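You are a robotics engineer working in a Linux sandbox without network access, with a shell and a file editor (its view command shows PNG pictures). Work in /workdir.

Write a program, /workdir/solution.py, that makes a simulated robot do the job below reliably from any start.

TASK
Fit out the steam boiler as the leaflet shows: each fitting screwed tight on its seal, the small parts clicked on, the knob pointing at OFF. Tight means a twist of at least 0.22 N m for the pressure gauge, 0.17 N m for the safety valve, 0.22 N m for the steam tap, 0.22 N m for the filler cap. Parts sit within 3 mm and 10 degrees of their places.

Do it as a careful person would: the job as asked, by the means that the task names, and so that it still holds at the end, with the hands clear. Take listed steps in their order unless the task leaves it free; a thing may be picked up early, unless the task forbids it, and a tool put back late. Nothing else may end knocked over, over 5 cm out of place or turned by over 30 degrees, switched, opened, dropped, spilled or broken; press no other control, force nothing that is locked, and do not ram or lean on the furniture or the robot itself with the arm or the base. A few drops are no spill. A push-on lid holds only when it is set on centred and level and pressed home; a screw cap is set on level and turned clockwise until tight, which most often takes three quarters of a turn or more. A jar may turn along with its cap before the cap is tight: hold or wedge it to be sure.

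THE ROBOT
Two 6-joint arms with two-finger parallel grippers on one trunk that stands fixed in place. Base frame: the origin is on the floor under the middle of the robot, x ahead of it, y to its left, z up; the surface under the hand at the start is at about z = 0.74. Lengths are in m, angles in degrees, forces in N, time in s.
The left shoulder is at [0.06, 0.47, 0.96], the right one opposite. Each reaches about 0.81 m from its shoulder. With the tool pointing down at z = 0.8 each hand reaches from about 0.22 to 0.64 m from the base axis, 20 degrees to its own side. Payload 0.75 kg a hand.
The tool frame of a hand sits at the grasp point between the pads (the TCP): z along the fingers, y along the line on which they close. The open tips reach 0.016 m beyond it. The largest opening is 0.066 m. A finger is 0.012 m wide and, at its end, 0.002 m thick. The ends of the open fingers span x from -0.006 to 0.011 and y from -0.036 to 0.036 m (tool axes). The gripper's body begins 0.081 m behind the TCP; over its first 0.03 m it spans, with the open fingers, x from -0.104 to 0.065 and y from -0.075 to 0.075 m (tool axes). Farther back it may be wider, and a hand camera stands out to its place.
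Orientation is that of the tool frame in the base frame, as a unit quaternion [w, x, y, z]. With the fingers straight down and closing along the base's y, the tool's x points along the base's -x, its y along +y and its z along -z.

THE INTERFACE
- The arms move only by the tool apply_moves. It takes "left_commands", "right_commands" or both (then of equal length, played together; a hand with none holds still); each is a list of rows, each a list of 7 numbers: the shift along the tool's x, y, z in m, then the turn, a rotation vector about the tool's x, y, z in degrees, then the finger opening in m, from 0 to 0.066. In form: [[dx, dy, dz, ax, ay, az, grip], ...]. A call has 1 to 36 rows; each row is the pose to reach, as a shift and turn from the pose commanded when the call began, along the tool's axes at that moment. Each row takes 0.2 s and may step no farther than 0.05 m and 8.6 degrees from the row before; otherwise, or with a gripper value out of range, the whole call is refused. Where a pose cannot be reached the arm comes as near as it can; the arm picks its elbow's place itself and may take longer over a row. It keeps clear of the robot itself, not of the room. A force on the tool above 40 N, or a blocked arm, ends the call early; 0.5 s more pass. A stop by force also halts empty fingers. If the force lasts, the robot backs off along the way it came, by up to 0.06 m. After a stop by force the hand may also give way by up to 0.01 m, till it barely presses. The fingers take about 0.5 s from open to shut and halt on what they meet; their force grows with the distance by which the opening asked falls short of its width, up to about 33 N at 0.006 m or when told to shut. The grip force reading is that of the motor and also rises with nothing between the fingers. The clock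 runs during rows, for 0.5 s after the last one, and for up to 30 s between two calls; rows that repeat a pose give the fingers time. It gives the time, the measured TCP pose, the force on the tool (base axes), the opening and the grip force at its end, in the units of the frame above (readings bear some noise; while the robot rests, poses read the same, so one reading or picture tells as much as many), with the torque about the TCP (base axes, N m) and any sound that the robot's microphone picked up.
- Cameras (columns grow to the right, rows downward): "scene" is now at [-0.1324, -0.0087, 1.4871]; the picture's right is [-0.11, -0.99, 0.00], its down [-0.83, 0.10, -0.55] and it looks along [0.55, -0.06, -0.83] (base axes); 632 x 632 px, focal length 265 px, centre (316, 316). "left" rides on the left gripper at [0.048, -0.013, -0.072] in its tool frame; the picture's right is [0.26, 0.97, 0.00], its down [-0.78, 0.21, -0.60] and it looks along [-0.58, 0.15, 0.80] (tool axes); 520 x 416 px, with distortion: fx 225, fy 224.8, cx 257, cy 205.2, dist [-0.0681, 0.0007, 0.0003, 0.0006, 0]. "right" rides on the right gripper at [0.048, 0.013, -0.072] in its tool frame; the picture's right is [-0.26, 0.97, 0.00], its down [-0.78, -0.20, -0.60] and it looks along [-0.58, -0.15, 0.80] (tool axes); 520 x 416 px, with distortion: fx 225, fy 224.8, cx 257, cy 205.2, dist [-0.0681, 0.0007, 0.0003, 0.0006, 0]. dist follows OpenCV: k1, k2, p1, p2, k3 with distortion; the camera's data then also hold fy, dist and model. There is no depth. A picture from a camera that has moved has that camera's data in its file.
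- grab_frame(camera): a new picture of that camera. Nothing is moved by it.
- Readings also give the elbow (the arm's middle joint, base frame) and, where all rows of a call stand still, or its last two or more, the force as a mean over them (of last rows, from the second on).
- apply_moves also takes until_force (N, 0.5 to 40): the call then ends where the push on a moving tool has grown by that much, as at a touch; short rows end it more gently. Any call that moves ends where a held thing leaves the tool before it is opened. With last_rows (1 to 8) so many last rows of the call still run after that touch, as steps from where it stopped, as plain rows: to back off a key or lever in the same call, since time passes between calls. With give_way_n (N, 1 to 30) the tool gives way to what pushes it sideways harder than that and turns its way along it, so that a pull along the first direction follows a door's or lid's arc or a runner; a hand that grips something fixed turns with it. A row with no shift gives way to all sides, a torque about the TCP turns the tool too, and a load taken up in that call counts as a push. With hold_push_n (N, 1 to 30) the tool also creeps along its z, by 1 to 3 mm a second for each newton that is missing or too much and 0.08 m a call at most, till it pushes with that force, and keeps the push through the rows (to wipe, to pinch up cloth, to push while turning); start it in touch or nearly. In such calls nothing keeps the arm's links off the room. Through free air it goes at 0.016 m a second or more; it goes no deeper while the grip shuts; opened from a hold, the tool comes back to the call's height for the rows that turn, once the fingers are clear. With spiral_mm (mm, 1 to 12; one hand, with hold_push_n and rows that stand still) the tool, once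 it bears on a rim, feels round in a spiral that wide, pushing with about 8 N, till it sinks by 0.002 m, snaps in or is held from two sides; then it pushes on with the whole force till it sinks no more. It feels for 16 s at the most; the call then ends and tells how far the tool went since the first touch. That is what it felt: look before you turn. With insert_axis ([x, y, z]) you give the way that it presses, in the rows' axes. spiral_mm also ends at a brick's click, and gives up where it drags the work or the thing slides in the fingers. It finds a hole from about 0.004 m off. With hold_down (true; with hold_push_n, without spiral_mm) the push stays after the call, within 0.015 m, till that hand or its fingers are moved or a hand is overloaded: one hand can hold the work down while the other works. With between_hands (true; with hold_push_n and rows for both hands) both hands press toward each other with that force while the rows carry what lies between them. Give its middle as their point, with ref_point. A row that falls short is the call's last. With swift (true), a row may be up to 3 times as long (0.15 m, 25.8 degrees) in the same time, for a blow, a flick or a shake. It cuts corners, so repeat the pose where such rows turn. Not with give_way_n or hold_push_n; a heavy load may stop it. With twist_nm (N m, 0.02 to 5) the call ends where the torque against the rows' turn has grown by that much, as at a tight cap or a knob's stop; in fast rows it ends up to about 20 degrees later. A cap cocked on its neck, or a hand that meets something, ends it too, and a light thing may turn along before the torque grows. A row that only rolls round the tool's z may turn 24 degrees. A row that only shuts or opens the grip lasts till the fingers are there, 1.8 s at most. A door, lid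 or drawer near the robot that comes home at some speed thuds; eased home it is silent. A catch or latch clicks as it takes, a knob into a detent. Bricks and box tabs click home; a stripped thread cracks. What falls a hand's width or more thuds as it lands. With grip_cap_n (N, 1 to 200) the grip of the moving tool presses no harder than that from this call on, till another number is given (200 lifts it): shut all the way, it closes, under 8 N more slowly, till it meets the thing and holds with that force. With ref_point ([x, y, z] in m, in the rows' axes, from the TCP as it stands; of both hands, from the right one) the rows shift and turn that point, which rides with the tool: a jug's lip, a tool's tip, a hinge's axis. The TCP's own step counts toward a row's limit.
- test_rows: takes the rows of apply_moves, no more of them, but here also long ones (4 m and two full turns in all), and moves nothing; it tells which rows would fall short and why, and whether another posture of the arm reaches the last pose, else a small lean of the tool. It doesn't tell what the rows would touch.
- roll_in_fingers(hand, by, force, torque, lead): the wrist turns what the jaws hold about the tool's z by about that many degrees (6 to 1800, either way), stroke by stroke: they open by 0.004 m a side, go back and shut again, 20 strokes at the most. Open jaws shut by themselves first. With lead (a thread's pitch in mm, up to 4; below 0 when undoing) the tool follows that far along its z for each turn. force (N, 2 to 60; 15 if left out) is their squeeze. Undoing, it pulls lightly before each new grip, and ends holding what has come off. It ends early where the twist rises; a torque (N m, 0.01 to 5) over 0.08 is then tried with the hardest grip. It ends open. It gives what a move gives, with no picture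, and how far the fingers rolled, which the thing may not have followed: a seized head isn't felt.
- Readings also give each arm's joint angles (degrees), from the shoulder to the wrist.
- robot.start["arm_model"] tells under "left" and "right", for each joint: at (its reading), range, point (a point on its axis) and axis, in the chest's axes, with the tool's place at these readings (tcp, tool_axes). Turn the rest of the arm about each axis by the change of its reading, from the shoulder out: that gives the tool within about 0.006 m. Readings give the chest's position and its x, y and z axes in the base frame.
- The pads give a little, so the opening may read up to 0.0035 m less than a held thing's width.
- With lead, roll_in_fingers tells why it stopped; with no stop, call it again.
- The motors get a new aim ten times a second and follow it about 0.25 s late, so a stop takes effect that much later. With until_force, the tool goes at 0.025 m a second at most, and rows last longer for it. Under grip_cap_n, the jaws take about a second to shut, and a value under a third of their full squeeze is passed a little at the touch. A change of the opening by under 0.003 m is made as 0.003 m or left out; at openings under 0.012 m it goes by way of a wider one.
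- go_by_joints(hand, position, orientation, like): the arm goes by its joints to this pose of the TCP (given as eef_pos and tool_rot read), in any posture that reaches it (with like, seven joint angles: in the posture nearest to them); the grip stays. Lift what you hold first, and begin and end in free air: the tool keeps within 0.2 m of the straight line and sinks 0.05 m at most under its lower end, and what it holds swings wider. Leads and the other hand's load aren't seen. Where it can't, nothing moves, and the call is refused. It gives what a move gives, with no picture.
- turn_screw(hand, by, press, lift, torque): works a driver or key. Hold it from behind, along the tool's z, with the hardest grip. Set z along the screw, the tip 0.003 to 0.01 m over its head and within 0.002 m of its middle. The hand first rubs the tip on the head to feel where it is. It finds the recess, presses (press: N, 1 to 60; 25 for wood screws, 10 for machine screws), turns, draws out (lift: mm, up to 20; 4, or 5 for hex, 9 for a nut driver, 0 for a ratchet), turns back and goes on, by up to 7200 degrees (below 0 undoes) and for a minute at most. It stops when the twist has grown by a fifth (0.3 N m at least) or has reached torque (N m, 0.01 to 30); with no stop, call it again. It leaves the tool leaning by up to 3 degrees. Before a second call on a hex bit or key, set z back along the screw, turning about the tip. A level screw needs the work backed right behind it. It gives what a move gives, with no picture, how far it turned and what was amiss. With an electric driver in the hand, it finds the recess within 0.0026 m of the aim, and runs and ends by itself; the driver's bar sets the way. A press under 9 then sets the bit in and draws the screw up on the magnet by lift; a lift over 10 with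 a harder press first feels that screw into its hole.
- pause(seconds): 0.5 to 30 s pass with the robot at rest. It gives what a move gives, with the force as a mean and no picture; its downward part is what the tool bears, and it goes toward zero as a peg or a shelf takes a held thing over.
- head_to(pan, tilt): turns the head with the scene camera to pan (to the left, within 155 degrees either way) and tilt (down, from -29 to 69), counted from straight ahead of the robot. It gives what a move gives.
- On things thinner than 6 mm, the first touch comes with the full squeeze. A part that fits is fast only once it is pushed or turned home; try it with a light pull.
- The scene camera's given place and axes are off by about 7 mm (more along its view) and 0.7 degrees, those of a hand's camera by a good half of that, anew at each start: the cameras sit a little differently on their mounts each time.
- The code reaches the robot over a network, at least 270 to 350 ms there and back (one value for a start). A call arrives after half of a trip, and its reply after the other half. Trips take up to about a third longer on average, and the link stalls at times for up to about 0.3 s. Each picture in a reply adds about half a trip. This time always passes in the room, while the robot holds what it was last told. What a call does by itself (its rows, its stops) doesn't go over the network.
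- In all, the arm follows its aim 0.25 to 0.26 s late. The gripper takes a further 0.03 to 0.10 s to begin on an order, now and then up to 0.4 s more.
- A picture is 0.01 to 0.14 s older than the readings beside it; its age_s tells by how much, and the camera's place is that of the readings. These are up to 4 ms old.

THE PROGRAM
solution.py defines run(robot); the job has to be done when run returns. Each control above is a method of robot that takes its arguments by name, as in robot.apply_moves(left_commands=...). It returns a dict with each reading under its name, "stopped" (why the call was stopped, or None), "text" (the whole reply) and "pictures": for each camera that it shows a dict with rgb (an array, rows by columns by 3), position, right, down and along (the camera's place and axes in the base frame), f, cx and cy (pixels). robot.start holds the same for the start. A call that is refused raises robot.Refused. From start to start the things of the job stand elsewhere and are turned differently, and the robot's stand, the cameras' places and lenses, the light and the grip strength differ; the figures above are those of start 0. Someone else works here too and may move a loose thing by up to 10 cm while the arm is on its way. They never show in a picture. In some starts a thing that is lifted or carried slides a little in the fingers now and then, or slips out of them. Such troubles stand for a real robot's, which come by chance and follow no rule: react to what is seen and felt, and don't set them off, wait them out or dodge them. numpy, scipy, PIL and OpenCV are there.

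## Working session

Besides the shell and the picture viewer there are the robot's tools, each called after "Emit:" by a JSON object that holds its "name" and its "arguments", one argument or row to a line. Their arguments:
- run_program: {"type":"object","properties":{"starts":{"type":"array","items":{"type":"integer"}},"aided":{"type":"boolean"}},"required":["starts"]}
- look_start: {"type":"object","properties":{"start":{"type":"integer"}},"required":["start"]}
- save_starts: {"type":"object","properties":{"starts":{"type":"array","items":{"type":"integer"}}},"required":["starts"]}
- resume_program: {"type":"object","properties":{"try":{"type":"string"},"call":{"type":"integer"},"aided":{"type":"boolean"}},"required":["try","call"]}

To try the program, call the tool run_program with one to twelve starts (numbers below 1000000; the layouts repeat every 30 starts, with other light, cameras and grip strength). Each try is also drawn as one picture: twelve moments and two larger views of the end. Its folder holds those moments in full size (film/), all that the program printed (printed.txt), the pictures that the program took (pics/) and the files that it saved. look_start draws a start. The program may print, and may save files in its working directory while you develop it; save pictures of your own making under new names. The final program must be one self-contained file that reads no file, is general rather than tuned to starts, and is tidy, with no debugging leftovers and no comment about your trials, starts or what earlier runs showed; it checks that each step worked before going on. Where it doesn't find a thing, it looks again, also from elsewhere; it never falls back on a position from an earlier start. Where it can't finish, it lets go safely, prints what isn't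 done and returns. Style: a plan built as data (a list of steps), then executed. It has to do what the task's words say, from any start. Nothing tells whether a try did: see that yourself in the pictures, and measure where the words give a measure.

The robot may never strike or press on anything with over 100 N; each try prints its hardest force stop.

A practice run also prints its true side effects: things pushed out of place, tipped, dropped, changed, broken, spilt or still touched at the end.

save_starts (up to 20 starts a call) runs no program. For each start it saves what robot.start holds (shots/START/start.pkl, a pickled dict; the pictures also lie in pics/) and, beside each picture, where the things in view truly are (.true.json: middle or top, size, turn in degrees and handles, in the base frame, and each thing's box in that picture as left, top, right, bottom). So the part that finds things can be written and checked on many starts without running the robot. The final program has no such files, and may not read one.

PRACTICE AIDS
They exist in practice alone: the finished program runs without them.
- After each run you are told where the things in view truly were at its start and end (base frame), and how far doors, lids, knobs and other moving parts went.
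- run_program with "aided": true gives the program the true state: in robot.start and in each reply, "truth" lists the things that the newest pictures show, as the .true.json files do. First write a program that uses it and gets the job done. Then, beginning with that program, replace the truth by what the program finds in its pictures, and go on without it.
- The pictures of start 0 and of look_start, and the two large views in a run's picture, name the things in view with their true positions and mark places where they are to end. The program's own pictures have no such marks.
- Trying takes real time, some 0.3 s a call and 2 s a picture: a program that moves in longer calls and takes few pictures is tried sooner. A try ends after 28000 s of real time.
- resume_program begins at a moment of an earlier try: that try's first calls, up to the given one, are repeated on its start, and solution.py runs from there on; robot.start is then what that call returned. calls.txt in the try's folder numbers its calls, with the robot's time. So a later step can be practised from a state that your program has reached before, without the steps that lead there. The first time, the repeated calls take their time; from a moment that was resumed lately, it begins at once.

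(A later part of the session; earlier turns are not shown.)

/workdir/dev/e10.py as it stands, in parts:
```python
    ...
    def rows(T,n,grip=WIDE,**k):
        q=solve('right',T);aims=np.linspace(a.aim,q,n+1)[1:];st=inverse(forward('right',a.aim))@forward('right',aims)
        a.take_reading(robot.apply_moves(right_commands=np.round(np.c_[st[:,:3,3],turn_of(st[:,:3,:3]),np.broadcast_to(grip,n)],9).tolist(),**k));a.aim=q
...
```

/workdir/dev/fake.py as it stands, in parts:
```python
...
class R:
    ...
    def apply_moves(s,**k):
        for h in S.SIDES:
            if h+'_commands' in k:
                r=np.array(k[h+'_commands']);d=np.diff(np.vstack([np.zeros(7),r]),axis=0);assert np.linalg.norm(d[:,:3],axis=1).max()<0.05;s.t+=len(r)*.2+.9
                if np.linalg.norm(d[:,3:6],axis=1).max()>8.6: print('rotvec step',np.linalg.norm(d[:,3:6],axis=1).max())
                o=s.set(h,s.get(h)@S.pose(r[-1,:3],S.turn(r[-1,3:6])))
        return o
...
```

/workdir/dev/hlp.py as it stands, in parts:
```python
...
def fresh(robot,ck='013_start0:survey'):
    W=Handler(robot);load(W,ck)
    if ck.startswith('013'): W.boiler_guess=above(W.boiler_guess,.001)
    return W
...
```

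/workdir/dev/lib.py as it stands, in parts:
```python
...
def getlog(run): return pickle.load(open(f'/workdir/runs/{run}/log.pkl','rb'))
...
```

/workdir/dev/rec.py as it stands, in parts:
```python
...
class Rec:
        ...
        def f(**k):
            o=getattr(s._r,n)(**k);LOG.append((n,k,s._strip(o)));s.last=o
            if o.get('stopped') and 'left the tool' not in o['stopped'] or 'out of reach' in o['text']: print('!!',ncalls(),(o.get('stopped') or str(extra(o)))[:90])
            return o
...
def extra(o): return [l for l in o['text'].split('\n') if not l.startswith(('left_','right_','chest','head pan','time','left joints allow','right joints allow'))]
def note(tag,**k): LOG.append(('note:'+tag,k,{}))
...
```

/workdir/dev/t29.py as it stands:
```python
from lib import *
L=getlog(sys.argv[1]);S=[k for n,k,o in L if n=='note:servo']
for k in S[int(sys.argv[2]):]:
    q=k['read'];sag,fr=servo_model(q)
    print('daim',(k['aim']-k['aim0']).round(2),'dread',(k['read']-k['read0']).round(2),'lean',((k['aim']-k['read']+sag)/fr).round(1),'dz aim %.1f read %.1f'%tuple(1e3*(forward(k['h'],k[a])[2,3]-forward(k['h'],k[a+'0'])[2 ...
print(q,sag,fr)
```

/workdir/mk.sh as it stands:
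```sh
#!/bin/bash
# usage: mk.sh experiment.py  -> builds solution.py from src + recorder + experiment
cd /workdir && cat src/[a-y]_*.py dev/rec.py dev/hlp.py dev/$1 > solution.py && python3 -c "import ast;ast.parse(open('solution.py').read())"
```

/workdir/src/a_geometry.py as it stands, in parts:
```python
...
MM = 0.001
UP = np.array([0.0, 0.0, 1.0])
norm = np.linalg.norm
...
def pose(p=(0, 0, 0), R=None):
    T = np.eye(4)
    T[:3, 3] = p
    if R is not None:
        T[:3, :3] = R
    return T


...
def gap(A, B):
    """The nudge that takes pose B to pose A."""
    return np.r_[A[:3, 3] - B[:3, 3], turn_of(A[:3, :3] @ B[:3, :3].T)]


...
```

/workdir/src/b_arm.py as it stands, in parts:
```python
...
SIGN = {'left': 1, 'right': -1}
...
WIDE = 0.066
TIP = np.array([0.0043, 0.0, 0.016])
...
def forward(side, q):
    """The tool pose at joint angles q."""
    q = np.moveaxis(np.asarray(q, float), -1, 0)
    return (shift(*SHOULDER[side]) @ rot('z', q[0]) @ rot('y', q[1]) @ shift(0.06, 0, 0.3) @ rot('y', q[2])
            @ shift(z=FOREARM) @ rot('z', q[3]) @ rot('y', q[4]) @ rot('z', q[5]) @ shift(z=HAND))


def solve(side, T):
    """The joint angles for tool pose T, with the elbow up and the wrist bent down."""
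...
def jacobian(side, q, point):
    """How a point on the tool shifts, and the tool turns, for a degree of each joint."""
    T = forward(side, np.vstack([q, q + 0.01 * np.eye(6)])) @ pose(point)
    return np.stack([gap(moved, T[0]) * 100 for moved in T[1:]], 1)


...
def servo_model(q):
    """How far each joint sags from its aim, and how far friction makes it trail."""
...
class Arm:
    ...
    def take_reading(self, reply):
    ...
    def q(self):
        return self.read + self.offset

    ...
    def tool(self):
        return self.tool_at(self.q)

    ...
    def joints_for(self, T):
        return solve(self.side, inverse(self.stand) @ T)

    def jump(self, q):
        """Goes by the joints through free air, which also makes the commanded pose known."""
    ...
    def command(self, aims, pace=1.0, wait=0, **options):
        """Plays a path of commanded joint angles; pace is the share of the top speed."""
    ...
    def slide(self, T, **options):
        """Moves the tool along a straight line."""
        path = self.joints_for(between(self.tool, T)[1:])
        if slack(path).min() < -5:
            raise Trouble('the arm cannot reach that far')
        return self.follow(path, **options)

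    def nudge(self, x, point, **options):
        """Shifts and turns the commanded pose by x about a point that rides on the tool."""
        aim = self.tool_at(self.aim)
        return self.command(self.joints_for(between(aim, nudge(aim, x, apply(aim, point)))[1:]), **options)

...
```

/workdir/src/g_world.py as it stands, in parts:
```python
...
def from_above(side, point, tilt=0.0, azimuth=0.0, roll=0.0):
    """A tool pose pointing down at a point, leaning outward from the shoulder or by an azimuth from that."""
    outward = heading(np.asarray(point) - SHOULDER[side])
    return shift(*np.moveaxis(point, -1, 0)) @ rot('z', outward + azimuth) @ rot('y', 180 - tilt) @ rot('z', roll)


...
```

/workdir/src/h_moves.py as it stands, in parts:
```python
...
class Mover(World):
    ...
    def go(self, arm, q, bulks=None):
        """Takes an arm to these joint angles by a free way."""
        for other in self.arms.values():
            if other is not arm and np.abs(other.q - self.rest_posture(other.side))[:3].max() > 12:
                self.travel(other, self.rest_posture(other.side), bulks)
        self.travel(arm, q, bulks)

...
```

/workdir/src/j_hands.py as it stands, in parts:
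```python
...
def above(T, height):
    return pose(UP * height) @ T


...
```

```bash
cd /workdir/dev; python3 t29.py 050_start1 0; python3 - <<'EOF'
from lib import *
L=getlog('050_start1')
for n,k,o in L:
    if n=='apply_moves': print(len(k['right_commands']),o['time'],np.array(o['right_eef_pos'])*1e3,o['right_joint angles'],[l for l in o['text'].split('\n') if 'allow' in l or 'short' in l][:2])
print(L[-2][2].get('text') or L[-3][2].get('text'))
EOF
```

```text
daim [   2.18   26.22  -78.01  125.41    2.01 -169.65] dread [   1.96   24.12  -76.41  123.92    2.05 -168.42] lean [ 1.3  1.3 -3.2  2.6  0.1 -1.9] dz aim 141.6 read 145.5
daim [-0.29  0.29  4.34  4.21 -4.01 -4.39] dread [ 0.03  0.68  2.96  4.1  -3.78 -4.26] lean [-1.4  1.   2.1  3.2 -0.7 -2.4] dz aim -24.6 read -19.2
daim [-0.1  -1.41  2.44  1.23 -2.47 -1.03] dread [-0.19  0.21  2.39  1.75 -2.42 -1.61] lean [-0.6 -0.2  2.3  0.5 -0.8 -0. ] dz aim 5.3 read -14.5
daim [ 0.06  1.51  0.16  0.07 -0.28 -0.09] dread [ 0.04  0.03  0.85  0.6  -1.1  -0.08] lean [-0.4  0.9 -0.4 -2.1  1.9 -0.1] dz aim -19.8 read -4.1
daim [ 0.03  0.   -0.21 -0.15  0.25 -0.08] dread [ 0.04 -0.07 -0.02 -0.51  0.24  0.27] lean [-0.5  0.9 -1.2 -0.3  2.  -1.5] dz aim 1.0 read 0.0
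daim [ 0.04  0.01 -0.16 -0.03  0.04 -0.08] dread [-0.03  0.04 -0.06 -0.17  0.33 -0.01] lean [ 0.1  0.9 -1.6  0.4  1.  -1.7] dz aim 1.0 read -0.9
daim [ 0.06  0.07 -0.22  0.02 -0.09 -0.06] dread [-0.   -0.1  -0.36 -0.31  0.16  0.28] lean [ 0.6  1.  -1.   2.   0.1 -3.1] dz aim 1.0 read 3.4
daim [ 0.07  0.08 -0.02  0.11 -0.15 -0.13] dread [-0.    0.27 -0.5  -0.06  0.44 -0.15] lean [ 1.3  0.9  0.9  2.9 -1.8 -3. ] dz aim -0.5 read -0.5
daim [ 0.05  0.    0.08  0.14 -0.19 -0.09] dread [ 0.02  0.08 -0.07  0.14  0.03  0.05] lean [ 1.5  0.8  1.5  2.8 -2.6 -3.6] dz aim -0.1 read -0.4
daim [ 0.04  0.2   0.24  0.23 -0.46 -0.29] dread [-0.04  0.13 -0.12  1.12 -0.5  -1.25] lean [ 2.1  0.9  3.  -1.6 -2.4  0.3] dz aim -3.3 read 1.6
daim [ 0.01  0.    0.47  0.09 -0.28 -0.16] dread [ 0.23 -0.09  0.54 -0.84 -0.84  0.45] lean [ 0.3  1.   2.7  3.1 -0.6 -2.1] dz aim -3.0 read -2.3
daim [-0.02  0.03  0.42  0.29 -0.2  -0.22] dread [-0.02  0.13  0.15  0.51 -0.54 -0.01] lean [ 0.3  0.9  3.8  2.   0.6 -3. ] dz aim -3.0 read -1.1
daim [-0.03  0.    0.4   0.21 -0.   -0.3 ] dread [-0.06  0.01  0.09  0.61 -0.01 -0.21] lean [ 0.6  0.9  5.1 -0.   0.6 -3.4] dz aim -3.0 read -0.2
daim [-0.02  0.    0.39  0.09 -0.02 -0.32] dread [-0.01 -0.03  0.15  0.16 -0.2  -0.22] lean [ 0.4  0.9  6.1 -0.4  1.2 -3.8] dz aim -3.0 read -0.3
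[ 51.95  54.43  45.9   37.7   29.58 -39.61] [ 0.    2.05  0.4  -0.16  0.19  0.  ] [0.12 1.39 0.24 0.2  0.3  0.25]
35 140.8 [459.5 141.6 962.4] [52.0, 53.4, 0.0, 39.5, 30.5, 38.0, -32.8] ["right joints allow a turn about the tool's z of: [200.0, -140.0]"]
6 143.5 [459.2 143.9 943.2] [52.0, 54.0, 0.0, 42.5, 34.5, 34.2, -36.9] ["right joints allow a turn about the tool's z of: [210.0, -130.0]"]
3 145.5 [461.9 141.  928.7] [51.8, 54.2, 0.0, 45.1, 36.5, 31.5, -38.8] ["right joints allow a turn about the tool's z of: [210.0, -130.0]"]
1 146.6 [462.4 140.7 924.6] [51.8, 54.2, 0.0, 45.9, 37.0, 30.4, -38.8] ["right joints allow a turn about the tool's z of: [210.0, -130.0]"]
1 147.7 [461.9 140.4 924.6] [51.8, 54.2, 0.0, 45.8, 36.7, 30.8, -38.7] ["right joints allow a turn about the tool's z of: [210.0, -130.0]"]
1 148.7 [461.6 139.9 923.7] [51.8, 54.2, 0.0, 45.8, 36.3, 31.1, -38.6] ["right joints allow a turn about the tool's z of: [210.0, -130.0]"]
1 149.8 [462.2 140.3 927.1] [51.8, 54.2, 0.0, 45.3, 35.9, 31.3, -38.2] ["right joints allow a turn about the tool's z of: [210.0, -130.0]"]
1 151.0 [461.9 140.9 926.6] [51.8, 54.4, 0.0, 44.8, 35.8, 31.8, -38.2] ["right joints allow a turn about the tool's z of: [210.0, -130.0]"]
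1 152.0 [461.5 141.3 926.2] [51.8, 54.5, 0.0, 44.8, 36.2, 31.8, -38.4] ["right joints allow a turn about the tool's z of: [210.0, -130.0]"]
1 153.7 [462.3 142.7 927.8] [51.8, 54.5, 0.0, 44.7, 36.8, 31.3, -39.2] ["right joints allow a turn about the tool's z of: [210.0, -130.0]"]
1 154.7 [462.1 142.8 925.5] [52.0, 54.6, 0.0, 45.1, 36.3, 30.5, -39.1] ["right joints allow a turn about the tool's z of: [210.0, -130.0]"]
1 155.9 [463.  143.1 924.4] [52.0, 54.6, 0.0, 45.5, 36.8, 29.9, -39.1] ["right joints allow a turn about the tool's z of: [210.0, -130.0]"]
1 156.9 [462.9 143.1 924.2] [52.0, 54.6, 0.0, 45.5, 37.3, 29.9, -39.2] ["right joints allow a turn about the tool's z of: [210.0, -130.0]"]
1 158.1 [463.1 143.  923.9] [52.0, 54.5, 0.0, 45.7, 37.4, 29.6, -39.4] ["right joints allow a turn about the tool's z of: [210.0, -130.0]"]
taken
```

```bash
cd /workdir; cat > dev/e17.py <<'EOF'
def main(robot):
    W=fresh(robot,'042_start1:survey');arm=W.arms['right']
    W.go(arm,arm.joints_for(from_above('right',[.45,-.05,.95],30)));print(arm.q.round(0))
    z=[0,0,0,0,0,0,WIDE]
    def series(tag,f,n=12):
        P=[forward('right',arm.read)];t=robot.time;Q=[arm.read]
        for i in range(n): arm.take_reading(f(i));P.append(forward('right',arm.read));Q.append(arm.read)
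        D=np.array([gap(a,b) for a,b in zip(P[1:],P)])*[1e3,1e3,1e3,1,1,1];E=np.array([gap(a,P[0]) for a in P[1:]])*[1e3,1e3,1e3,1,1,1]
        print(tag,'t %.1f'%((robot.time-t)/n),'step rms',np.sqrt((D[1:]**2).mean(0)).round(2),'first',D[0].round(1),'pos std',E.std(0).round(2));note('series',tag_=tag,Q=np.array(Q))
    mv=lambda rows,**k:robot.apply_moves(right_commands=rows,**k)
    tiny=lambda i,a=1e-5:[0,0,a*(-1)**i,0,0,0,WIDE]
    series('zero',lambda i:mv([z]))
    series('tiny',lambda i:mv([tiny(i)]))
    series('tiny+3',lambda i:mv([tiny(i)]*4))
    series('0.1mm',lambda i:mv([tiny(i,1e-4)]))
    series('0.3mm',lambda i:mv([tiny(i,3e-4)]))
    series('1mm',lambda i:mv([tiny(i,1e-3)]))
    series('1mm+3',lambda i:mv([tiny(i,1e-3)]*4))
    series('zero',lambda i:mv([z]))
    series('zero4',lambda i:mv([z]*4))
    series('until',lambda i:mv([tiny(i,1e-3)],until_force=30))
    def j(i): arm.jump(arm.aim+arm.offset+servo_model(q0)[0]) if 0 else arm.jump(q0);return arm.reply
    q0=arm.q;series('jump',j)
EOF
./mk.sh e17.py
```

```text
(no output)
```

Emit:
{"name": "resume_program", "arguments": {
  "try": "042_start1",
  "call": 48
}}

```text
start 1: the program ran to its end; ended at 280 s after 133 calls; force stops 0; side effects: none; picture: runs/051_start1/film.png
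truly, at the start (base frame, m): blue seal middle [0.507, 0.446, 0.764], turned -89.0 degrees; red seal middle [0.509, 0.376, 0.764], turned -89.0 degrees; green seal middle [0.582, 0.448, 0.764], turned -89.0 degrees; black seal middle [0.584, 0.378, 0.764], turned -89.0 degrees; strainer middle [0.413, 0.493, 0.759], turned 38.0 degrees; pressure gauge middle [0.33, -0.059, 0.762], turned 100.0 degrees; safety valve middle [0.553, -0.322, 0.762], turned -156.0 degrees; filler cap middle [0.459, -0.173, 0.763], turned 165.0 degrees; red handwheel middle [0.369, 0.024, 0.748], turned -173.0 degrees; red lamp lens middle [0.399, 0.274, 0.748], turned -76.0 degrees; green lamp lens middle [0.341, 0.134, 0.748], turned -123.0 degrees; heat knob middle [0.592, -0.402, 0.75], turned -164.0 degrees; blue outlet stopper middle [0.361, -0.346, 0.75], turned -136.0 degrees; stopper stand middle [0.355, -0.155, 0.75], turned -90.0 degrees
truly, at the end (base frame, m): blue seal middle [0.507, 0.446, 0.764], turned -89.0 degrees; red seal middle [0.509, 0.376, 0.764], turned -89.0 degrees; green seal middle [0.582, 0.448, 0.764], turned -89.0 degrees; black seal middle [0.584, 0.378, 0.764], turned -89.0 degrees; strainer middle [0.413, 0.493, 0.759], turned 38.0 degrees; pressure gauge middle [0.33, -0.059, 0.762], turned 100.0 degrees; safety valve middle [0.553, -0.322, 0.762], turned -156.0 degrees; filler cap middle [0.459, -0.173, 0.763], turned 165.0 degrees; red handwheel middle [0.369, 0.024, 0.748], turned -173.0 degrees; red lamp lens middle [0.399, 0.274, 0.748], turned -76.0 degrees; green lamp lens middle [0.341, 0.134, 0.748], turned -123.0 degrees; heat knob middle [0.592, -0.402, 0.75], turned -164.0 degrees; blue outlet stopper middle [0.361, -0.346, 0.75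], turned -136.0 degrees; stopper stand middle [0.355, -0.155, 0.75], turned -90.0 degrees; fitting board middle [0.631, -0.261, 0.75], turned -91.0 degrees; leaflet middle [0.8, 0.084, 0.873], turned -85.0 degrees
[47. 26. 80.  1. 44. -1.]
zero t 1.1 step rms [0. 0. 0. 0. 0. 0.] first [-0.5  0.7 -0.2  0.2  0.1 -0.3] pos std [0. 0. 0. 0. 0. 0.]
tiny t 1.1 step rms [0. 0. 0. 0. 0. 0.] first [0. 0. 0. 0. 0. 0.] pos std [0. 0. 0. 0. 0. 0.]
tiny+3 t 1.7 step rms [0.03 0.   0.   0.   0.   0.  ] first [0. 0. 0. 0. 0. 0.] pos std [0.04 0.   0.   0.   0.   0.  ]
0.1mm t 1.1 step rms [0.03 0.04 0.   0.   0.   0.  ] first [-0.5 -0.3  0.   0.1  0.1  0. ] pos std [0.04 0.05 0.   0.   0.   0.  ]
0.3mm t 1.1 step rms [0. 0. 0. 0. 0. 0.] first [0. 0. 0. 0. 0. 0.] pos std [0. 0. 0. 0. 0. 0.]
1mm t 1.1 step rms [0.07 0.03 0.07 0.   0.   0.  ] first [0. 0. 0. 0. 0. 0.] pos std [0.04 0.03 0.04 0.   0.   0.  ]
1mm+3 t 1.7 step rms [0.05 0.   0.   0.03 0.07 0.02] first [-0.1 -0.   0.  -0.  -0.   0. ] pos std [0.04 0.   0.   0.03 0.07 0.02]
zero t 1.1 step rms [0.   0.   0.03 0.01 0.01 0.03] first [0. 0. 0. 0. 0. 0.] pos std [0.   0.   0.05 0.01 0.01 0.04]
zero4 t 1.7 step rms [0.   0.   0.   0.01 0.03 0.01] first [0. 0. 0. 0. 0. 0.] pos std [0.   0.   0.   0.02 0.04 0.01]
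until t 1.1 step rms [0.   0.   0.07 0.   0.   0.  ] first [0. 0. 0. 0. 0. 0.] pos std [0.   0.   0.05 0.   0.   0.  ]
jump t 1.1 step rms [0.   0.   0.03 0.05 0.01 0.04] first [-0.4  0.4 -0.1  0.1  0.1  0. ] pos std [0.   0.   0.03 0.06 0.02 0.03]
```

```bash
cd /workdir; cat > dev/e17.py <<'EOF'
def main(robot):
    W=fresh(robot,'042_start1:survey');arm=W.arms['right']
    T0=from_above('right',[.45,.02,.99],40)
    W.go(arm,arm.joints_for(T0));print(arm.q.round(0));down=arm.tool[:3,:3].T@-UP
    def series(tag,f,n=12,prep=True):
        if prep:
            arm.jump(arm.joints_for(T0));arm.take_reading(mv([[*(down*d),0,0,0,WIDE] for d in (.01,.02,.03)]))
        P=[forward('right',arm.read)];t=robot.time;Q=[arm.read]
        for i in range(n): arm.take_reading(f(i));P.append(forward('right',arm.read));Q.append(arm.read)
        D=np.array([gap(a,b) for a,b in zip(P[1:],P)])*[1e3,1e3,1e3,1,1,1];E=np.array([gap(a,P[0]) for a in P[1:]])*[1e3,1e3,1e3,1,1,1]
        print(tag,'t %.1f'%((robot.time-t)/n),'mean',D[1:].mean(0).round(2),'step std',D[1:].std(0).round(2));note('series',tag_=tag,Q=np.array(Q))
    mv=lambda rows,**k:robot.apply_moves(right_commands=rows,**k)
    row=lambda a,r=0:[*(down*a),r,0,0,WIDE]
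    series('down .3',lambda i:mv([row(3e-4)]),20)
    series('down .9',lambda i:mv([row(9e-4)]),20)
    series('down 1.5',lambda i:mv([row(15e-4)]),16)
    series('down 3',lambda i:mv([row(3e-3)]))
    series('down 3 +3',lambda i:mv([row(3e-3)]*4))
    series('down 3 in 6',lambda i:mv([row(5e-4*k) for k in range(1,7)]))
    series('down 3 until',lambda i:mv([row(3e-3)],until_force=35))
    series('down .3 rot',lambda i:mv([row(3e-4,.05*(-1)**i)]),20)
    series('alt 2',lambda i:mv([row(2e-3*(-1)**(i+1))]))
EOF
./mk.sh e17.py
```

```text
(no output)
```

Emit:
{"name": "resume_program", "arguments": {
  "try": "042_start1",
  "call": 48
}}

```text
start 1: the program ran to its end; ended at 307 s after 155 calls; force stops 0; side effects: none; picture: runs/052_start1/film.png
truly, at the start (base frame, m): blue seal middle [0.507, 0.446, 0.764], turned -89.0 degrees; red seal middle [0.509, 0.376, 0.764], turned -89.0 degrees; green seal middle [0.582, 0.448, 0.764], turned -89.0 degrees; black seal middle [0.584, 0.378, 0.764], turned -89.0 degrees; strainer middle [0.413, 0.493, 0.759], turned 38.0 degrees; pressure gauge middle [0.33, -0.059, 0.762], turned 100.0 degrees; safety valve middle [0.553, -0.322, 0.762], turned -156.0 degrees; filler cap middle [0.459, -0.173, 0.763], turned 165.0 degrees; red handwheel middle [0.369, 0.024, 0.748], turned -173.0 degrees; red lamp lens middle [0.399, 0.274, 0.748], turned -76.0 degrees; green lamp lens middle [0.341, 0.134, 0.748], turned -123.0 degrees; heat knob middle [0.592, -0.402, 0.75], turned -164.0 degrees; blue outlet stopper middle [0.361, -0.346, 0.75], turned -136.0 degrees; stopper stand middle [0.355, -0.155, 0.75], turned -90.0 degrees
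truly, at the end (base frame, m): blue seal middle [0.507, 0.446, 0.764], turned -89.0 degrees; red seal middle [0.509, 0.376, 0.764], turned -89.0 degrees; green seal middle [0.582, 0.448, 0.764], turned -89.0 degrees; black seal middle [0.584, 0.378, 0.764], turned -89.0 degrees; strainer middle [0.413, 0.493, 0.759], turned 38.0 degrees; pressure gauge middle [0.33, -0.059, 0.762], turned 100.0 degrees; safety valve middle [0.553, -0.322, 0.762], turned -156.0 degrees; filler cap middle [0.459, -0.173, 0.763], turned 165.0 degrees; red handwheel middle [0.369, 0.024, 0.748], turned -173.0 degrees; red lamp lens middle [0.399, 0.274, 0.748], turned -76.0 degrees; green lamp lens middle [0.341, 0.134, 0.748], turned -123.0 degrees; heat knob middle [0.592, -0.402, 0.75], turned -164.0 degrees; blue outlet stopper middle [0.361, -0.346, 0.75], turned -136.0 degrees; stopper stand middle [0.355, -0.155, 0.75], turned -90.0 degrees; leaflet middle [0.8, 0.084, 0.873], turned -85.0 degrees; fitting board middle [0.631, -0.261, 0.75], turned -91.0 degrees
[51. 30. 70.  1. 40. -0.]
down .3 t 1.1 mean [ 0.02  0.06 -0.1   0.02 -0.01  0.  ] step std [0.13 0.13 0.41 0.06 0.05 0.05]
down .9 t 1.1 mean [-0.02  0.06 -0.84  0.01  0.   -0.  ] step std [0.23 0.21 0.58 0.1  0.07 0.07]
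down 1.5 t 1.1 mean [-0.05  0.19 -0.93  0.05 -0.03  0.  ] step std [0.34 0.27 0.96 0.08 0.08 0.09]
down 3 t 1.1 mean [-0.16  0.28 -2.16  0.05 -0.04 -0.  ] step std [0.48 0.22 1.36 0.09 0.08 0.07]
down 3 +3 t 1.7 mean [-0.15  0.29 -2.36  0.06 -0.03  0.01] step std [0.43 0.44 1.39 0.12 0.07 0.06]
down 3 in 6 t 2.1 mean [-0.12  0.27 -2.24  0.05 -0.05 -0.01] step std [0.5  0.52 1.58 0.13 0.12 0.1 ]
down 3 until t 1.1 mean [-0.17  0.36 -2.2   0.06 -0.05 -0.  ] step std [0.45 0.25 1.25 0.15 0.13 0.06]
down .3 rot t 1.1 mean [-0.01  0.01 -0.11  0.01 -0.01  0.  ] step std [0.1  0.08 0.3  0.04 0.04 0.04]
alt 2 t 1.1 mean [-0.04  0.01 -0.03 -0.    0.   -0.  ] step std [0.08 0.07 0.09 0.   0.   0.  ]
```

```bash
cd /workdir/dev; python3 - <<'EOF'
from lib import *
L=getlog('052_start1');S=[k for n,k,o in L if n=='note:series']
for k in S[:5]:
    Q=k['Q'];print(k['tag_']);P=forward('right',Q)
    for j in range(6): print('  j%d'%j,(Q[1:,j]-Q[0,j]).round(2))
    print('  z ',((P[1:,2,3]-P[0,2,3])*1e3).round(1))
print([o['text'] for n,k,o in L if n=='apply_moves'][-1])
EOF
```

```text
down .3
  j0 [ 0.03  0.01  0.01 -0.03 -0.03  0.01  0.01  0.04  0.04  0.04  0.01  0.01  0.01  0.01 -0.01 -0.01 -0.01 -0.01 -0.    0.05]
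  j1 [-0.04 -0.06 -0.06 -0.05 -0.05 -0.03 -0.03 -0.06 -0.06 -0.04  0.   -0.01 -0.    0.1   0.15  0.15  0.15  0.15  0.11  0.15]
  j2 [0.16 0.19 0.19 0.2  0.2  0.15 0.15 0.36 0.36 0.3  0.18 0.28 0.29 0.42 0.34 0.34 0.34 0.34 0.46 0.36]
  j3 [-0.1   0.02  0.02  0.29  0.29  0.16  0.16  0.15  0.15  0.14  0.31  0.32  0.32  0.35  0.45  0.45  0.45  0.45  0.48  0.16]
  j4 [-0.21 -0.37 -0.37 -0.47 -0.47 -0.54 -0.54 -0.71 -0.71 -0.68 -0.48 -0.57 -0.58 -0.81 -0.69 -0.69 -0.69 -0.69 -1.   -0.93]
  j5 [ 0.07 -0.03 -0.03 -0.28 -0.28 -0.17 -0.17 -0.15 -0.15 -0.14 -0.37 -0.38 -0.38 -0.43 -0.5  -0.5  -0.5  -0.5  -0.53 -0.16]
  z  [-0.2  0.1  0.1  0.2  0.2  0.5  0.5 -0.3 -0.3 -0.2 -0.2 -0.6 -0.7 -2.2 -2.5 -2.5 -2.5 -2.5 -2.2 -2.1]
down .9
  j0 [ 0.08  0.02 -0.01 -0.01  0.07  0.06  0.03  0.11  0.09  0.08  0.13  0.15  0.15  0.13  0.11  0.16  0.09  0.09  0.15  0.18]
  j1 [ 0.04 -0.    0.04  0.11  0.2   0.19  0.28  0.39  0.4   0.4   0.43  0.52  0.53  0.52  0.6   0.69  0.7   0.85  0.91  0.93]
  j2 [0.03 0.25 0.4  0.25 0.41 0.47 0.66 0.6  0.69 0.92 1.05 1.22 1.25 1.41 1.5  1.47 1.52 1.52 1.68 1.7 ]
  j3 [-0.09  0.18  0.24  0.23  0.04  0.09  0.37 -0.06  0.07  0.48  0.19  0.09  0.    0.15  0.27  0.04  0.49  0.52  0.29  0.26]
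  j4 [-0.08 -0.29 -0.49 -0.4  -0.79 -0.87 -1.05 -1.02 -1.26 -1.45 -1.66 -1.9  -1.81 -2.1  -2.16 -2.19 -2.33 -2.47 -2.65 -2.7 ]
  j5 [ 0.13 -0.11 -0.19 -0.17  0.1   0.   -0.16  0.17  0.06 -0.38 -0.17  0.05  0.11 -0.02 -0.12  0.07 -0.29 -0.33 -0.14 -0.09]
  z  [ -0.5  -1.1  -2.3  -2.1  -3.5  -3.6  -5.5  -6.4  -6.6  -7.8  -8.6 -10.3 -10.9 -11.3 -12.6 -13.4 -13.5 -14.8 -16.2 -16.5]
down 1.5
  j0 [0.05 0.02 0.05 0.03 0.06 0.12 0.19 0.2  0.2  0.25 0.23 0.25 0.26 0.27 0.28 0.25]
  j1 [-0.    0.06  0.07  0.12  0.07  0.05  0.01  0.07  0.09  0.09  0.09  0.21  0.32  0.57  0.6   0.72]
  j2 [ 0.01 -0.05  0.3   0.26  0.42  0.6   0.72  0.98  0.92  1.02  1.42  1.63  1.62  1.66  1.92  1.96]
  j3 [-0.15 -0.02 -0.11  0.02  0.13 -0.08 -0.29  0.01  0.01 -0.26 -0.01  0.21  0.17  0.2   0.17  0.42]
  j4 [-0.17 -0.31 -0.53 -0.68 -0.96 -1.33 -1.52 -1.91 -1.87 -2.18 -2.63 -2.88 -2.94 -3.23 -3.55 -3.75]
  j5 [ 0.19  0.07  0.14  0.03 -0.07  0.09  0.39  0.02  0.03  0.34  0.13 -0.18 -0.09 -0.13 -0.01 -0.23]
  z  [  0.3   0.4  -1.8  -1.7  -1.6  -2.   -1.9  -3.6  -3.5  -3.5  -5.4  -7.7  -8.7 -11.  -12.6 -13.7]
down 3
  j0 [0.07 0.04 0.07 0.15 0.27 0.23 0.29 0.3  0.34 0.32 0.37 0.44]
  j1 [0.08 0.12 0.02 0.09 0.1  0.27 0.39 0.74 0.88 0.99 1.25 1.37]
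  j2 [0.24 0.18 0.36 0.66 1.06 1.38 1.81 1.75 2.22 2.39 2.68 3.08]
  j3 [-0.11  0.05  0.03 -0.1  -0.2   0.02  0.04  0.09  0.12  0.38  0.25  0.19]
  j4 [-0.42 -0.58 -0.96 -1.43 -1.85 -2.46 -3.03 -3.24 -3.93 -4.13 -4.79 -5.27]
  j5 [ 0.1  -0.07  0.    0.13  0.28  0.05  0.05  0.12 -0.03 -0.4  -0.19 -0.08]
  z  [ -1.7  -1.3  -0.7  -2.6  -4.7  -7.4 -10.7 -13.6 -17.  -19.  -22.4 -25.5]
down 3 +3
  j0 [0.06 0.12 0.13 0.17 0.17 0.17 0.35 0.35 0.46 0.42 0.36 0.36]
  j1 [ 0.07  0.07  0.06  0.05 -0.    0.18  0.49  0.74  0.9   1.12  1.19  1.49]
  j2 [0.06 0.46 0.59 1.11 1.58 1.7  1.8  2.01 2.32 2.83 2.86 3.1 ]
  j3 [-0.05  0.06  0.07  0.01  0.31  0.47  0.13  0.19 -0.06  0.2   0.63  0.72]
  j4 [-0.13 -0.71 -1.13 -1.73 -2.18 -2.54 -2.92 -3.38 -3.81 -4.44 -4.75 -5.29]
  j5 [ 0.07 -0.02  0.02  0.05 -0.28 -0.31  0.06 -0.02  0.23 -0.05 -0.46 -0.56]
  z  [ -0.9  -2.5  -2.4  -4.7  -6.6  -8.6 -11.9 -15.1 -18.2 -22.9 -23.1 -26.9]
time: 307.2
left_eef_pos: [0.2847, 0.4281, 1.0602]
left_tool_rot: [-0.023, 0.12, 0.993, 0.001]
left_contact_force: [10.2, -1.2, 2.8]
left_ft_torque: [-0.11, -0.36, 0.0]
left_gripper_width: 0.066
left_grasp_force: 0.1
left_joint angles: [10.6, -22.9, 0.0, 112.9, 0.0, 92.8, -3.3]
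left_elbow: [-0.001, 0.481, 1.2591]
right_eef_pos: [0.4503, 0.0254, 0.9733]
right_tool_rot: [0.306, -0.372, 0.855, 0.191]
right_contact_force: [7.8, 9.2, 3.1]
right_ft_torque: [-0.34, 0.21, 0.03]
right_gripper_width: 0.066
right_grasp_force: 0.2
right_joint angles: [50.8, 30.7, 0.0, 72.1, 5.5, 35.2, 0.4]
right_elbow: [0.1891, -0.3119, 1.188]
right joints allow a turn about the tool's z of: [170.0, -170.0]
chest position: [0.0, -0.0, 0.9599]
chest axes: [[1.0, 0.0, 0.0], [0.0, 1.0, 0.0], [0.0, 0.0, 1.0]]
head pan, tilt: [6.8, 53.1]
```

```bash
cd /workdir/dev; python3 - <<'EOF'
from lib import *
L=getlog('052_start1');R=[o for n,k,o in L if n in('apply_moves','go_by_joints')]
def rd(o):
    w,x,y,z=o['right_tool_rot'];T=pose(o['right_eef_pos'],Rotation.from_quat([x,y,z,w]).as_matrix());return T,solve('right',T),np.delete(o['right_joint angles'],2)
print(R[5]['right_eef_pos'],R[5]['right_tool_rot'],R[5]['right_joint angles'])
A=[rd(o) for o in R[3:]]
Q=np.array([a[1] for a in A]);J=np.array([a[2] for a in A]);D=Q-J
print(D.mean(0),D.std(0))
for j in range(6): print('j%d'%j,J[:42,j].round(1))
E=np.array([gap(a[0],forward('right',a[2]+D.mean(0))) for a in A])*[1e3,1e3,1e3,1,1,1];print(E.std(0));print(E[:21].T.round(1))
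print([o['right_elbow'] for o in R[3:24]])
EOF
```

```text
[0.4496, 0.0246, 0.98] [0.314, -0.37, 0.853, 0.194] [50.8, 29.7, 0.0, 72.9, 5.4, 34.4, 0.5]
[-0.   -0.15  0.19 -0.   -0.08  0.06] [0.04 0.04 0.08 0.13 0.09 0.14]
j0 [50.8 50.8 50.8 50.8 50.8 50.8 50.8 50.9 50.9 50.9 50.9 50.9 50.9 50.9 50.9 50.9 50.9 50.9 50.9 50.9 50.8 50.8 50.8 50.8 50.8 50.8 50.8 50.8 50.8 50.8 50.8 50.9 50.9 50.9 50.9 50.9 50.9 50.9 50.9
 50.9 51.  51. ]
j1 [29.7 29.7 29.7 29.7 29.7 29.7 29.7 29.7 29.7 29.7 29.7 29.7 29.7 29.9 29.9 29.9 29.9 29.9 29.9 29.9 29.8 29.9 29.9 29.9 29.9 29.9 30.1 30.1 30.2 30.2 30.3 30.3 30.3 30.4 30.4 30.4 30.4 30.5 30.5
 30.7 30.7 30.7]
j2 [72.9 72.9 72.9 72.9 72.9 72.9 72.9 73.  73.1 73.1 73.1 73.1 73.1 73.1 73.1 73.1 73.1 73.1 73.1 73.1 69.8 71.9 72.1 72.2 72.3 72.3 72.4 72.4 72.6 72.6 72.6 72.9 73.  73.1 73.2 73.3 73.5 73.5 73.5
 73.5 73.7 73.8]
j3 [5.4 5.4 5.4 5.4 5.4 5.4 5.4 5.4 5.4 5.5 5.5 5.5 5.5 5.5 5.5 5.5 5.5 5.5 5.5 5.5 5.4 5.4 5.4 5.4 5.4 5.4 5.4 5.4 5.5 5.5 5.5 5.5 5.5 5.5 5.5 5.5 5.6 5.6 5.6 5.6 5.6 5.6]
j4 [34.5 34.4 34.4 34.3 34.3 34.2 34.2 34.  34.  34.  34.  33.9 33.9 33.9 33.9 33.9 33.9 33.9 33.8 33.7 39.4 35.4 35.3 35.1 35.  34.8 34.6 34.6 34.3 34.3 34.2 33.9 33.8 33.6 33.5 33.4 33.2 33.2 33.1
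 32.9 32.7 32.6]
j5 [0.6 0.5 0.5 0.5 0.5 0.5 0.5 0.5 0.5 0.5 0.4 0.4 0.4 0.4 0.4 0.4 0.4 0.4 0.4 0.4 0.5 0.5 0.5 0.5 0.5 0.5 0.5 0.5 0.4 0.4 0.4 0.4 0.4 0.4 0.4 0.4 0.3 0.3 0.3 0.3 0.3 0.3]
[0.3  0.27 0.36 0.06 0.06 0.06]
[[-0.1 -0.  -0.  -0.1 -0.1 -0.2 -0.2  0.1  0.4  0.6  0.5  0.2  0.2  0.3  0.3  0.3  0.3  0.3  0.3  0.2  0.5]
 [ 0.   0.1  0.1  0.1  0.1  0.3  0.3 -0.5 -0.3 -0.3 -0.3 -0.6 -0.6 -0.5 -0.5 -0.5 -0.5 -0.5 -0.4 -0.5 -0.2]
 [-0.1 -0.  -0.  -0.2 -0.2 -0.1 -0.1 -0.6  0.1  0.2  0.2 -0.4 -0.5  0.2 -0.1 -0.1 -0.1 -0.1 -0.1 -0.2 -0.1]
 [-0.1  0.   0.   0.1  0.1  0.1  0.1 -0.   0.1 -0.  -0.  -0.1 -0.1  0.  -0.  -0.  -0.  -0.   0.1 -0.   0. ]
 [-0.1 -0.  -0.   0.   0.  -0.  -0.   0.1  0.  -0.1  0.1  0.1  0.1 -0.   0.1  0.1  0.1  0.1  0.   0.1 -0.1]
 [-0.  -0.1 -0.1  0.   0.  -0.  -0.  -0.1 -0.1 -0.1 -0.  -0.  -0.  -0.   0.   0.   0.   0.   0.  -0.1 -0.1]]
[[0.1871, -0.315, 1.191], [0.1871, -0.315, 1.191], [0.1871, -0.315, 1.191], [0.1871, -0.315, 1.191], [0.1871, -0.315, 1.191], [0.1871, -0.315, 1.191], [0.1871, -0.315, 1.191], [0.1871, -0.315, 1.191], [0.1871, -0.315, 1.191], [0.1871, -0.315, 1.191], [0.1871, -0.315, 1.191], [0.1871, -0.315, 1.191], [0.1871, -0.315, 1.191], [0.187, -0.3141, 1.1911], [0.1868, -0.3139, 1.19], [0.1868, -0.3139, 1.19], [0.1868, -0.3139, 1.19], [0.1868, -0.3139, 1.19], [0.1868, -0.3139, 1.19], [0.1868, -0.3139, 1.19], [0.1869, -0.3139, 1.1911]]
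```

```bash
cd /workdir/dev; cat > t30.py <<'EOF'
from lib import *
L=getlog(sys.argv[1]);last=None;rows=[]
for n,k,o in L:
    if 'right_joint angles' in o: last=o;nr=len(k.get('right_commands',k.get('left_commands',[])))
    if n=='note:servo':
        h=k['h'];s=-SIGN[h];J=np.delete(last[h+'_joint angles'],2)*[s,1,1,s,1,s];sag,fr=servo_model(k['read'])
        rows.append('%2d J %s  read-J %s aim-J+sag %s F %s'%(nr,J,(k['read']-J).round(2),(k['aim']-J+sag).round(2),np.round(last[h+'_contact_force'])))
print('\n'.join(rows[int(sys.argv[2]):int(sys.argv[3]) if len(sys.argv)>3 else None]))
EOF
python3 t30.py 048_start1 0;  python3 t30.py 050_start1 0
```

```text
24 J [ 49.4  29.  115.8 -94.1  35.1 136.4]  read-J [ 0.07 -0.09  0.18 -0.1   0.07  0.2 ] aim-J+sag [ 0.26 -1.02  0.62 -0.4   0.16  0.51] F [  8.  10. -10.]
10 J [ 49.8  32.5 116.8 -99.5  36.6 143.5]  read-J [ 0.06 -0.08  0.04 -0.01  0.16  0.1 ] aim-J+sag [ 0.14  0.96  0.17  0.05  0.4  -0.3 ] F [4. 2. 5.]
 3 J [  49.8   33.9  116.8 -100.7   36.7  144.5]  read-J [ 0.   -0.09  0.1  -0.2   0.05  0.22] aim-J+sag [ 0.12  1.15 -0.51  0.29  0.36 -0.3 ] F [-5. -7.  6.]
 1 J [  49.8   34.8  116.2 -100.4   36.7  144.2]  read-J [ 0.02 -0.16  0.21 -0.21 -0.01  0.25] aim-J+sag [ 0.13  1.01 -0.38 -0.42  0.48  0.66] F [-6. -9.  7.]
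 1 J [  49.8   35.1  116.1 -101.8   36.8  146. ]  read-J [ 0.01 -0.11  0.11  0.19  0.   -0.02] aim-J+sag [ 0.14  1.15 -0.54  0.44  0.51 -0.34] F [-5. -6.  6.]
 1 J [  49.8   35.4  116.1 -102.    36.8  146.3]  read-J [ 0.02 -0.15  0.11 -0.02  0.03  0.07] aim-J+sag [ 0.14  1.09 -0.62  0.46  0.64 -0.41] F [-5. -6.  7.]
 2 J [  49.9   35.6  115.9 -101.3   37.2  145.6]  read-J [ 0.04 -0.06  0.07  0.02  0.12  0.15] aim-J+sag [ 0.04  0.89 -0.42 -0.24  0.24  0.29] F [-5. -8.  7.]
11 J [ 49.9  29.1 116.2 -93.4  35.6 135.5]  read-J [ 0.03 -0.11  0.18 -0.12 -0.    0.25] aim-J+sag [ 0.02 -1.13  0.56 -0.55  0.12  0.83] F [  6.  10. -10.]
35 J [ 51.8  53.9  38.8  31.1  38.4 -33.7]  read-J [-0.09 -0.24  0.38  0.26 -0.12 -0.14] aim-J+sag [ 0.19  1.19  0.08  0.6  -0.03 -0.42] F [-20. -24.  -3.]
10 J [ 51.7  53.4  45.4  38.5  31.9 -41.3]  read-J [-0.01 -0.14  0.23  0.09 -0.1   0.05] aim-J+sag [-0.15 -1.57  0.86  0.08 -0.42  0.22] F [21. 26. -4.]
 4 J [ 51.1  53.3  46.2  41.   31.5 -43.8]  read-J [ 0.01 -0.17  0.31  0.19 -0.11 -0.12] aim-J+sag [-0.15 -1.53  1.22  1.17 -0.78 -1.24] F [21. 25. -5.]
 1 J [ 51.1  53.4  46.7  41.7  31.1 -44.6]  read-J [-0.   -0.2   0.23  0.23 -0.05 -0.09] aim-J+sag [-0.12 -1.49  1.19  1.44 -0.85 -1.59] F [21. 24. -3.]
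 1 J [ 51.1  53.4  47.6  43.9  30.2 -47.2]  read-J [-0.03 -0.21  0.29  0.27 -0.1  -0.26] aim-J+sag [-0.09 -1.29  0.6   0.01 -0.35  0.05] F [21. 24. -5.]
 1 J [ 51.1  53.4  47.6  44.   30.1 -47.3]  read-J [-0.03 -0.24  0.41  0.32 -0.15 -0.36] aim-J+sag [-0.06 -1.13  0.45 -0.48 -0.25  0.56] F [11. 13. -4.]
 1 J [ 51.1  53.3  47.1  42.4  30.5 -45.6]  read-J [-0.05 -0.11  0.17  0.09  0.01  0.03] aim-J+sag [-0.03 -0.86  0.77  0.67 -0.59 -0.64] F [-8. -8. -5.]
 1 J [ 51.1  53.4  47.   42.7  30.5 -45.9]  read-J [-0.05 -0.13  0.08  0.    0.06  0.06] aim-J+sag [ 0.04 -0.81  1.1   0.82 -0.82 -0.85] F [ 7.  9. -1.]
 1 J [ 51.1  53.4  47.3  43.3  30.  -46.6]  read-J [-0.03 -0.17  0.22  0.08 -0.1  -0.04] aim-J+sag [ 0.1  -0.72  1.19  0.67 -0.61 -0.65] F [15. 16. -1.]
 1 J [ 51.2  53.4  48.   43.9  29.5 -47.2]  read-J [-0.05 -0.19  0.38  0.37 -0.15 -0.43] aim-J+sag [ 0.06 -0.66  0.74  0.18 -0.15 -0.15] F [16. 18. -2.]
 1 J [ 51.2  53.4  48.1  44.3  29.3 -47.7]  read-J [-0.05 -0.19  0.34  0.3  -0.07 -0.22] aim-J+sag [ 0.06 -0.4   0.64 -0.09 -0.01  0.2 ] F [15. 17. -1.]
 1 J [ 51.2  53.4  48.2  43.7  29.5 -47.1]  read-J [-0.05 -0.21  0.32  0.2  -0.06 -0.1 ] aim-J+sag [ 0.06 -0.17  0.54  0.55 -0.24 -0.47] F [-6. -8. -2.]
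 1 J [ 51.2  53.4  48.2  44.1  29.6 -47.5]  read-J [-0.05 -0.19  0.31  0.3  -0.19 -0.32] aim-J+sag [ 0.08  0.19  0.4   0.39 -0.43 -0.34] F [4. 2. 0.]
 1 J [ 51.2  53.4  48.2  44.4  29.4 -48. ]  read-J [-0.02 -0.24  0.33  0.13 -0.19 -0.04] aim-J+sag [ 0.08  0.52  0.29  0.19 -0.3   0.06] F [-4. -6.  2.]
 1 J [ 51.2  53.4  48.2  44.2  29.3 -47.4]  read-J [-0.01 -0.19  0.21  0.15 -0.09 -0.02] aim-J+sag [ 0.06  0.8   0.22  0.42 -0.21 -0.54] F [-3. -4.  3.]
 1 J [ 51.2  53.4  48.2  44.2  29.1 -47.5]  read-J [ 0.   -0.17  0.24  0.2  -0.16 -0.14] aim-J+sag [ 0.04  1.06  0.18  0.53 -0.01 -0.65] F [-11. -14.   2.]
35 J [ 52.   53.4  39.5  30.5  38.  -32.8]  read-J [-0.05 -0.27  0.4   0.09 -0.22 -0.05] aim-J+sag [ 0.1   1.48 -0.42  0.61 -0.2  -0.52] F [-18. -23.  -1.]
 6 J [ 52.   54.   42.5  34.5  34.2 -36.9]  read-J [-0.02 -0.19  0.37  0.19 -0.2  -0.21] aim-J+sag [-0.18  1.18  0.91  0.82 -0.41 -0.8 ] F [1. 0. 4.]
 3 J [ 51.8  54.2  45.1  36.5  31.5 -38.8]  read-J [-0.02 -0.18  0.16 -0.06  0.07  0.08] aim-J+sag [-0.08 -0.43  0.74  0.05 -0.18  0.07] F [14. 18. -1.]
 1 J [ 51.8  54.2  45.9  37.   30.4 -38.8]  read-J [ 0.03 -0.15  0.2   0.04  0.07 -0.  ] aim-J+sag [-0.02  1.07  0.1  -0.38  0.64 -0.02] F [10. 11.  3.]
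 1 J [ 51.8  54.2  45.8  36.7  30.8 -38.7]  read-J [ 0.07 -0.22  0.28 -0.16 -0.09  0.16] aim-J+sag [ 0.01  1.07 -0.01 -0.23  0.49 -0.2 ] F [-11. -13.   1.]
 1 J [ 51.8  54.2  45.8  36.3  31.1 -38.6]  read-J [ 0.03 -0.18  0.22  0.07 -0.06  0.06] aim-J+sag [ 0.05  1.08 -0.17  0.14  0.23 -0.38] F [-18. -21.  -0.]
 1 J [ 51.8  54.2  45.3  35.9  31.3 -38.2]  read-J [ 0.03 -0.27  0.36  0.16 -0.1  -0.07] aim-J+sag [ 0.11  1.16  0.11  0.57 -0.06 -0.84] F [-19. -22.  -0.]
 1 J [ 51.8  54.4  44.8  35.8  31.8 -38.2]  read-J [ 0.02 -0.2   0.36  0.19 -0.17 -0.22] aim-J+sag [ 0.18  1.04  0.59  0.77 -0.71 -0.97] F [-19. -21.  -0.]
 1 J [ 51.8  54.5  44.8  36.2  31.8 -38.4]  read-J [ 0.05 -0.22  0.29 -0.06 -0.13  0.03] aim-J+sag [ 0.22  0.94  0.67  0.51 -0.91 -0.86] F [-14. -18.   3.]
 1 J [ 51.8  54.5  44.7  36.8  31.3 -39.2]  read-J [ 0.01 -0.09  0.27  0.46 -0.13 -0.42] aim-J+sag [ 0.26  1.15  1.01  0.13 -0.86 -0.35] F [5. 4. 5.]
 1 J [ 52.   54.6  45.1  36.3  30.5 -39.1]  read-J [ 0.04 -0.28  0.41  0.12 -0.17 -0.08] aim-J+sag [ 0.08  1.05  1.08  0.73 -0.34 -0.61] F [5. 4. 4.]
 1 J [ 52.   54.6  45.5  36.8  29.9 -39.1]  read-J [ 0.02 -0.16  0.16  0.13 -0.11 -0.08] aim-J+sag [ 0.06  1.09  1.1   0.52  0.06 -0.83] F [-0. -1.  4.]
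 1 J [ 52.   54.6  45.5  37.3  29.9 -39.2]  read-J [-0.04 -0.15  0.25  0.24 -0.12 -0.19] aim-J+sag [ 0.03  1.08  1.5   0.23  0.05 -1.03] F [15. 17.  6.]
 1 J [ 52.   54.5  45.7  37.4  29.6 -39.4]  read-J [-0.05 -0.07  0.2   0.3  -0.02 -0.21] aim-J+sag [ 0.    1.18  1.7   0.22  0.34 -1.15] F [13. 15.  6.]
```

```bash
cd /workdir; cat > dev/e18.py <<'EOF'
def stepv(arm,x,point,comp,tiltw,mono=True):
    weights = np.array([1 / 0.3 / MM] * 2 + [1 / MM, tiltw, tiltw, 0.7])
    rates = np.vstack([weights[:, None] * jacobian(arm.side, arm.q, point), 0.25 * np.eye(6)])
    wanted = np.r_[weights * x, np.zeros(6)]
    step = np.linalg.lstsq(rates, wanted, rcond=None)[0]
    if step[1] < 0: step = np.linalg.lstsq(rates * [1, 0, 1, 1, 1, 1], wanted, rcond=None)[0]
    sag, friction = servo_model(arm.q)
    lean=np.clip(arm.lean+step/.04,-1,1);extra=comp*friction*(lean-arm.lean);arm.lean=lean;extra[1]=max(0, (arm.read - sag + 0.85 * friction - arm.aim)[1])
    arm.lean[1]=1
    arm.command([arm.aim+step+extra])
def main(robot):
    W=fresh(robot,'042_start1:survey');arm=W.arms['right'];rng=np.random.default_rng(1);p=TIP+[0,0,.01]
    sites=[([.45,-.25,.90],0,0),([.45,-.05,.90],25,0),([.5,-.05,.92],45,40),([.5,.03,.90],55,-30),([.36,-.1,.9],8,90)]
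    V={'old':None,'c0':(0,1.2,.6,3),'c.7':(.7,1.2,.6,3),'c.7g.9':(.7,1.2,.9,3),'c.7s1.5':(.7,1.2,.6,1.5),'c.4 stiff':(.4,3,.6,3),'c.7 loose':(.7,.6,.6,3)}
    res={v:[] for v in V}
    for s,tilt,roll in sites:
        T=from_above('right',s,tilt,0,roll);print(arm.joints_for(T).round(0))
        for v,par in V.items():
            W.go(arm,arm.joints_for(pose(rng.normal(size=3)*[.02,.02,.01]+[-.02,-.02,.07])@T));arm.slide(above(T,.035),pace=.5)
            E=[]
            for k in range(30):
                e=gap(T@pose(p),arm.tool@pose(p));E.append(e*[1e3,1e3,1e3,1,1,1])
                if e[2]>0.001: break
                dz=-(6 if e[2]<-.018 else par[3] if par else 3)*MM
                if par is None: arm.nudge(np.r_[.6*e[:2],dz,.4*e[3:]],p)
                else: stepv(arm,np.r_[par[2]*e[:2],dz,.4*e[3:]],p,par[0],par[1])
            E=np.array(E);m=E[:,2]>-8;res[v].append((np.sqrt((E[m,:2]**2).sum(1).mean()),norm(E[m,3:5],axis=1).mean(),len(E),np.diff(E[:,2])[m[1:]].std()));note('E',v=v,E=E)
    for v in V: print(v.ljust(10),'lat',np.array(res[v])[:,0],'tilt',np.array(res[v])[:,1].round(1),'n',np.array(res[v])[:,2],'zstd',np.array(res[v])[:,3].round(1))
EOF
./mk.sh e18.py
```

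```text
(no output)
```

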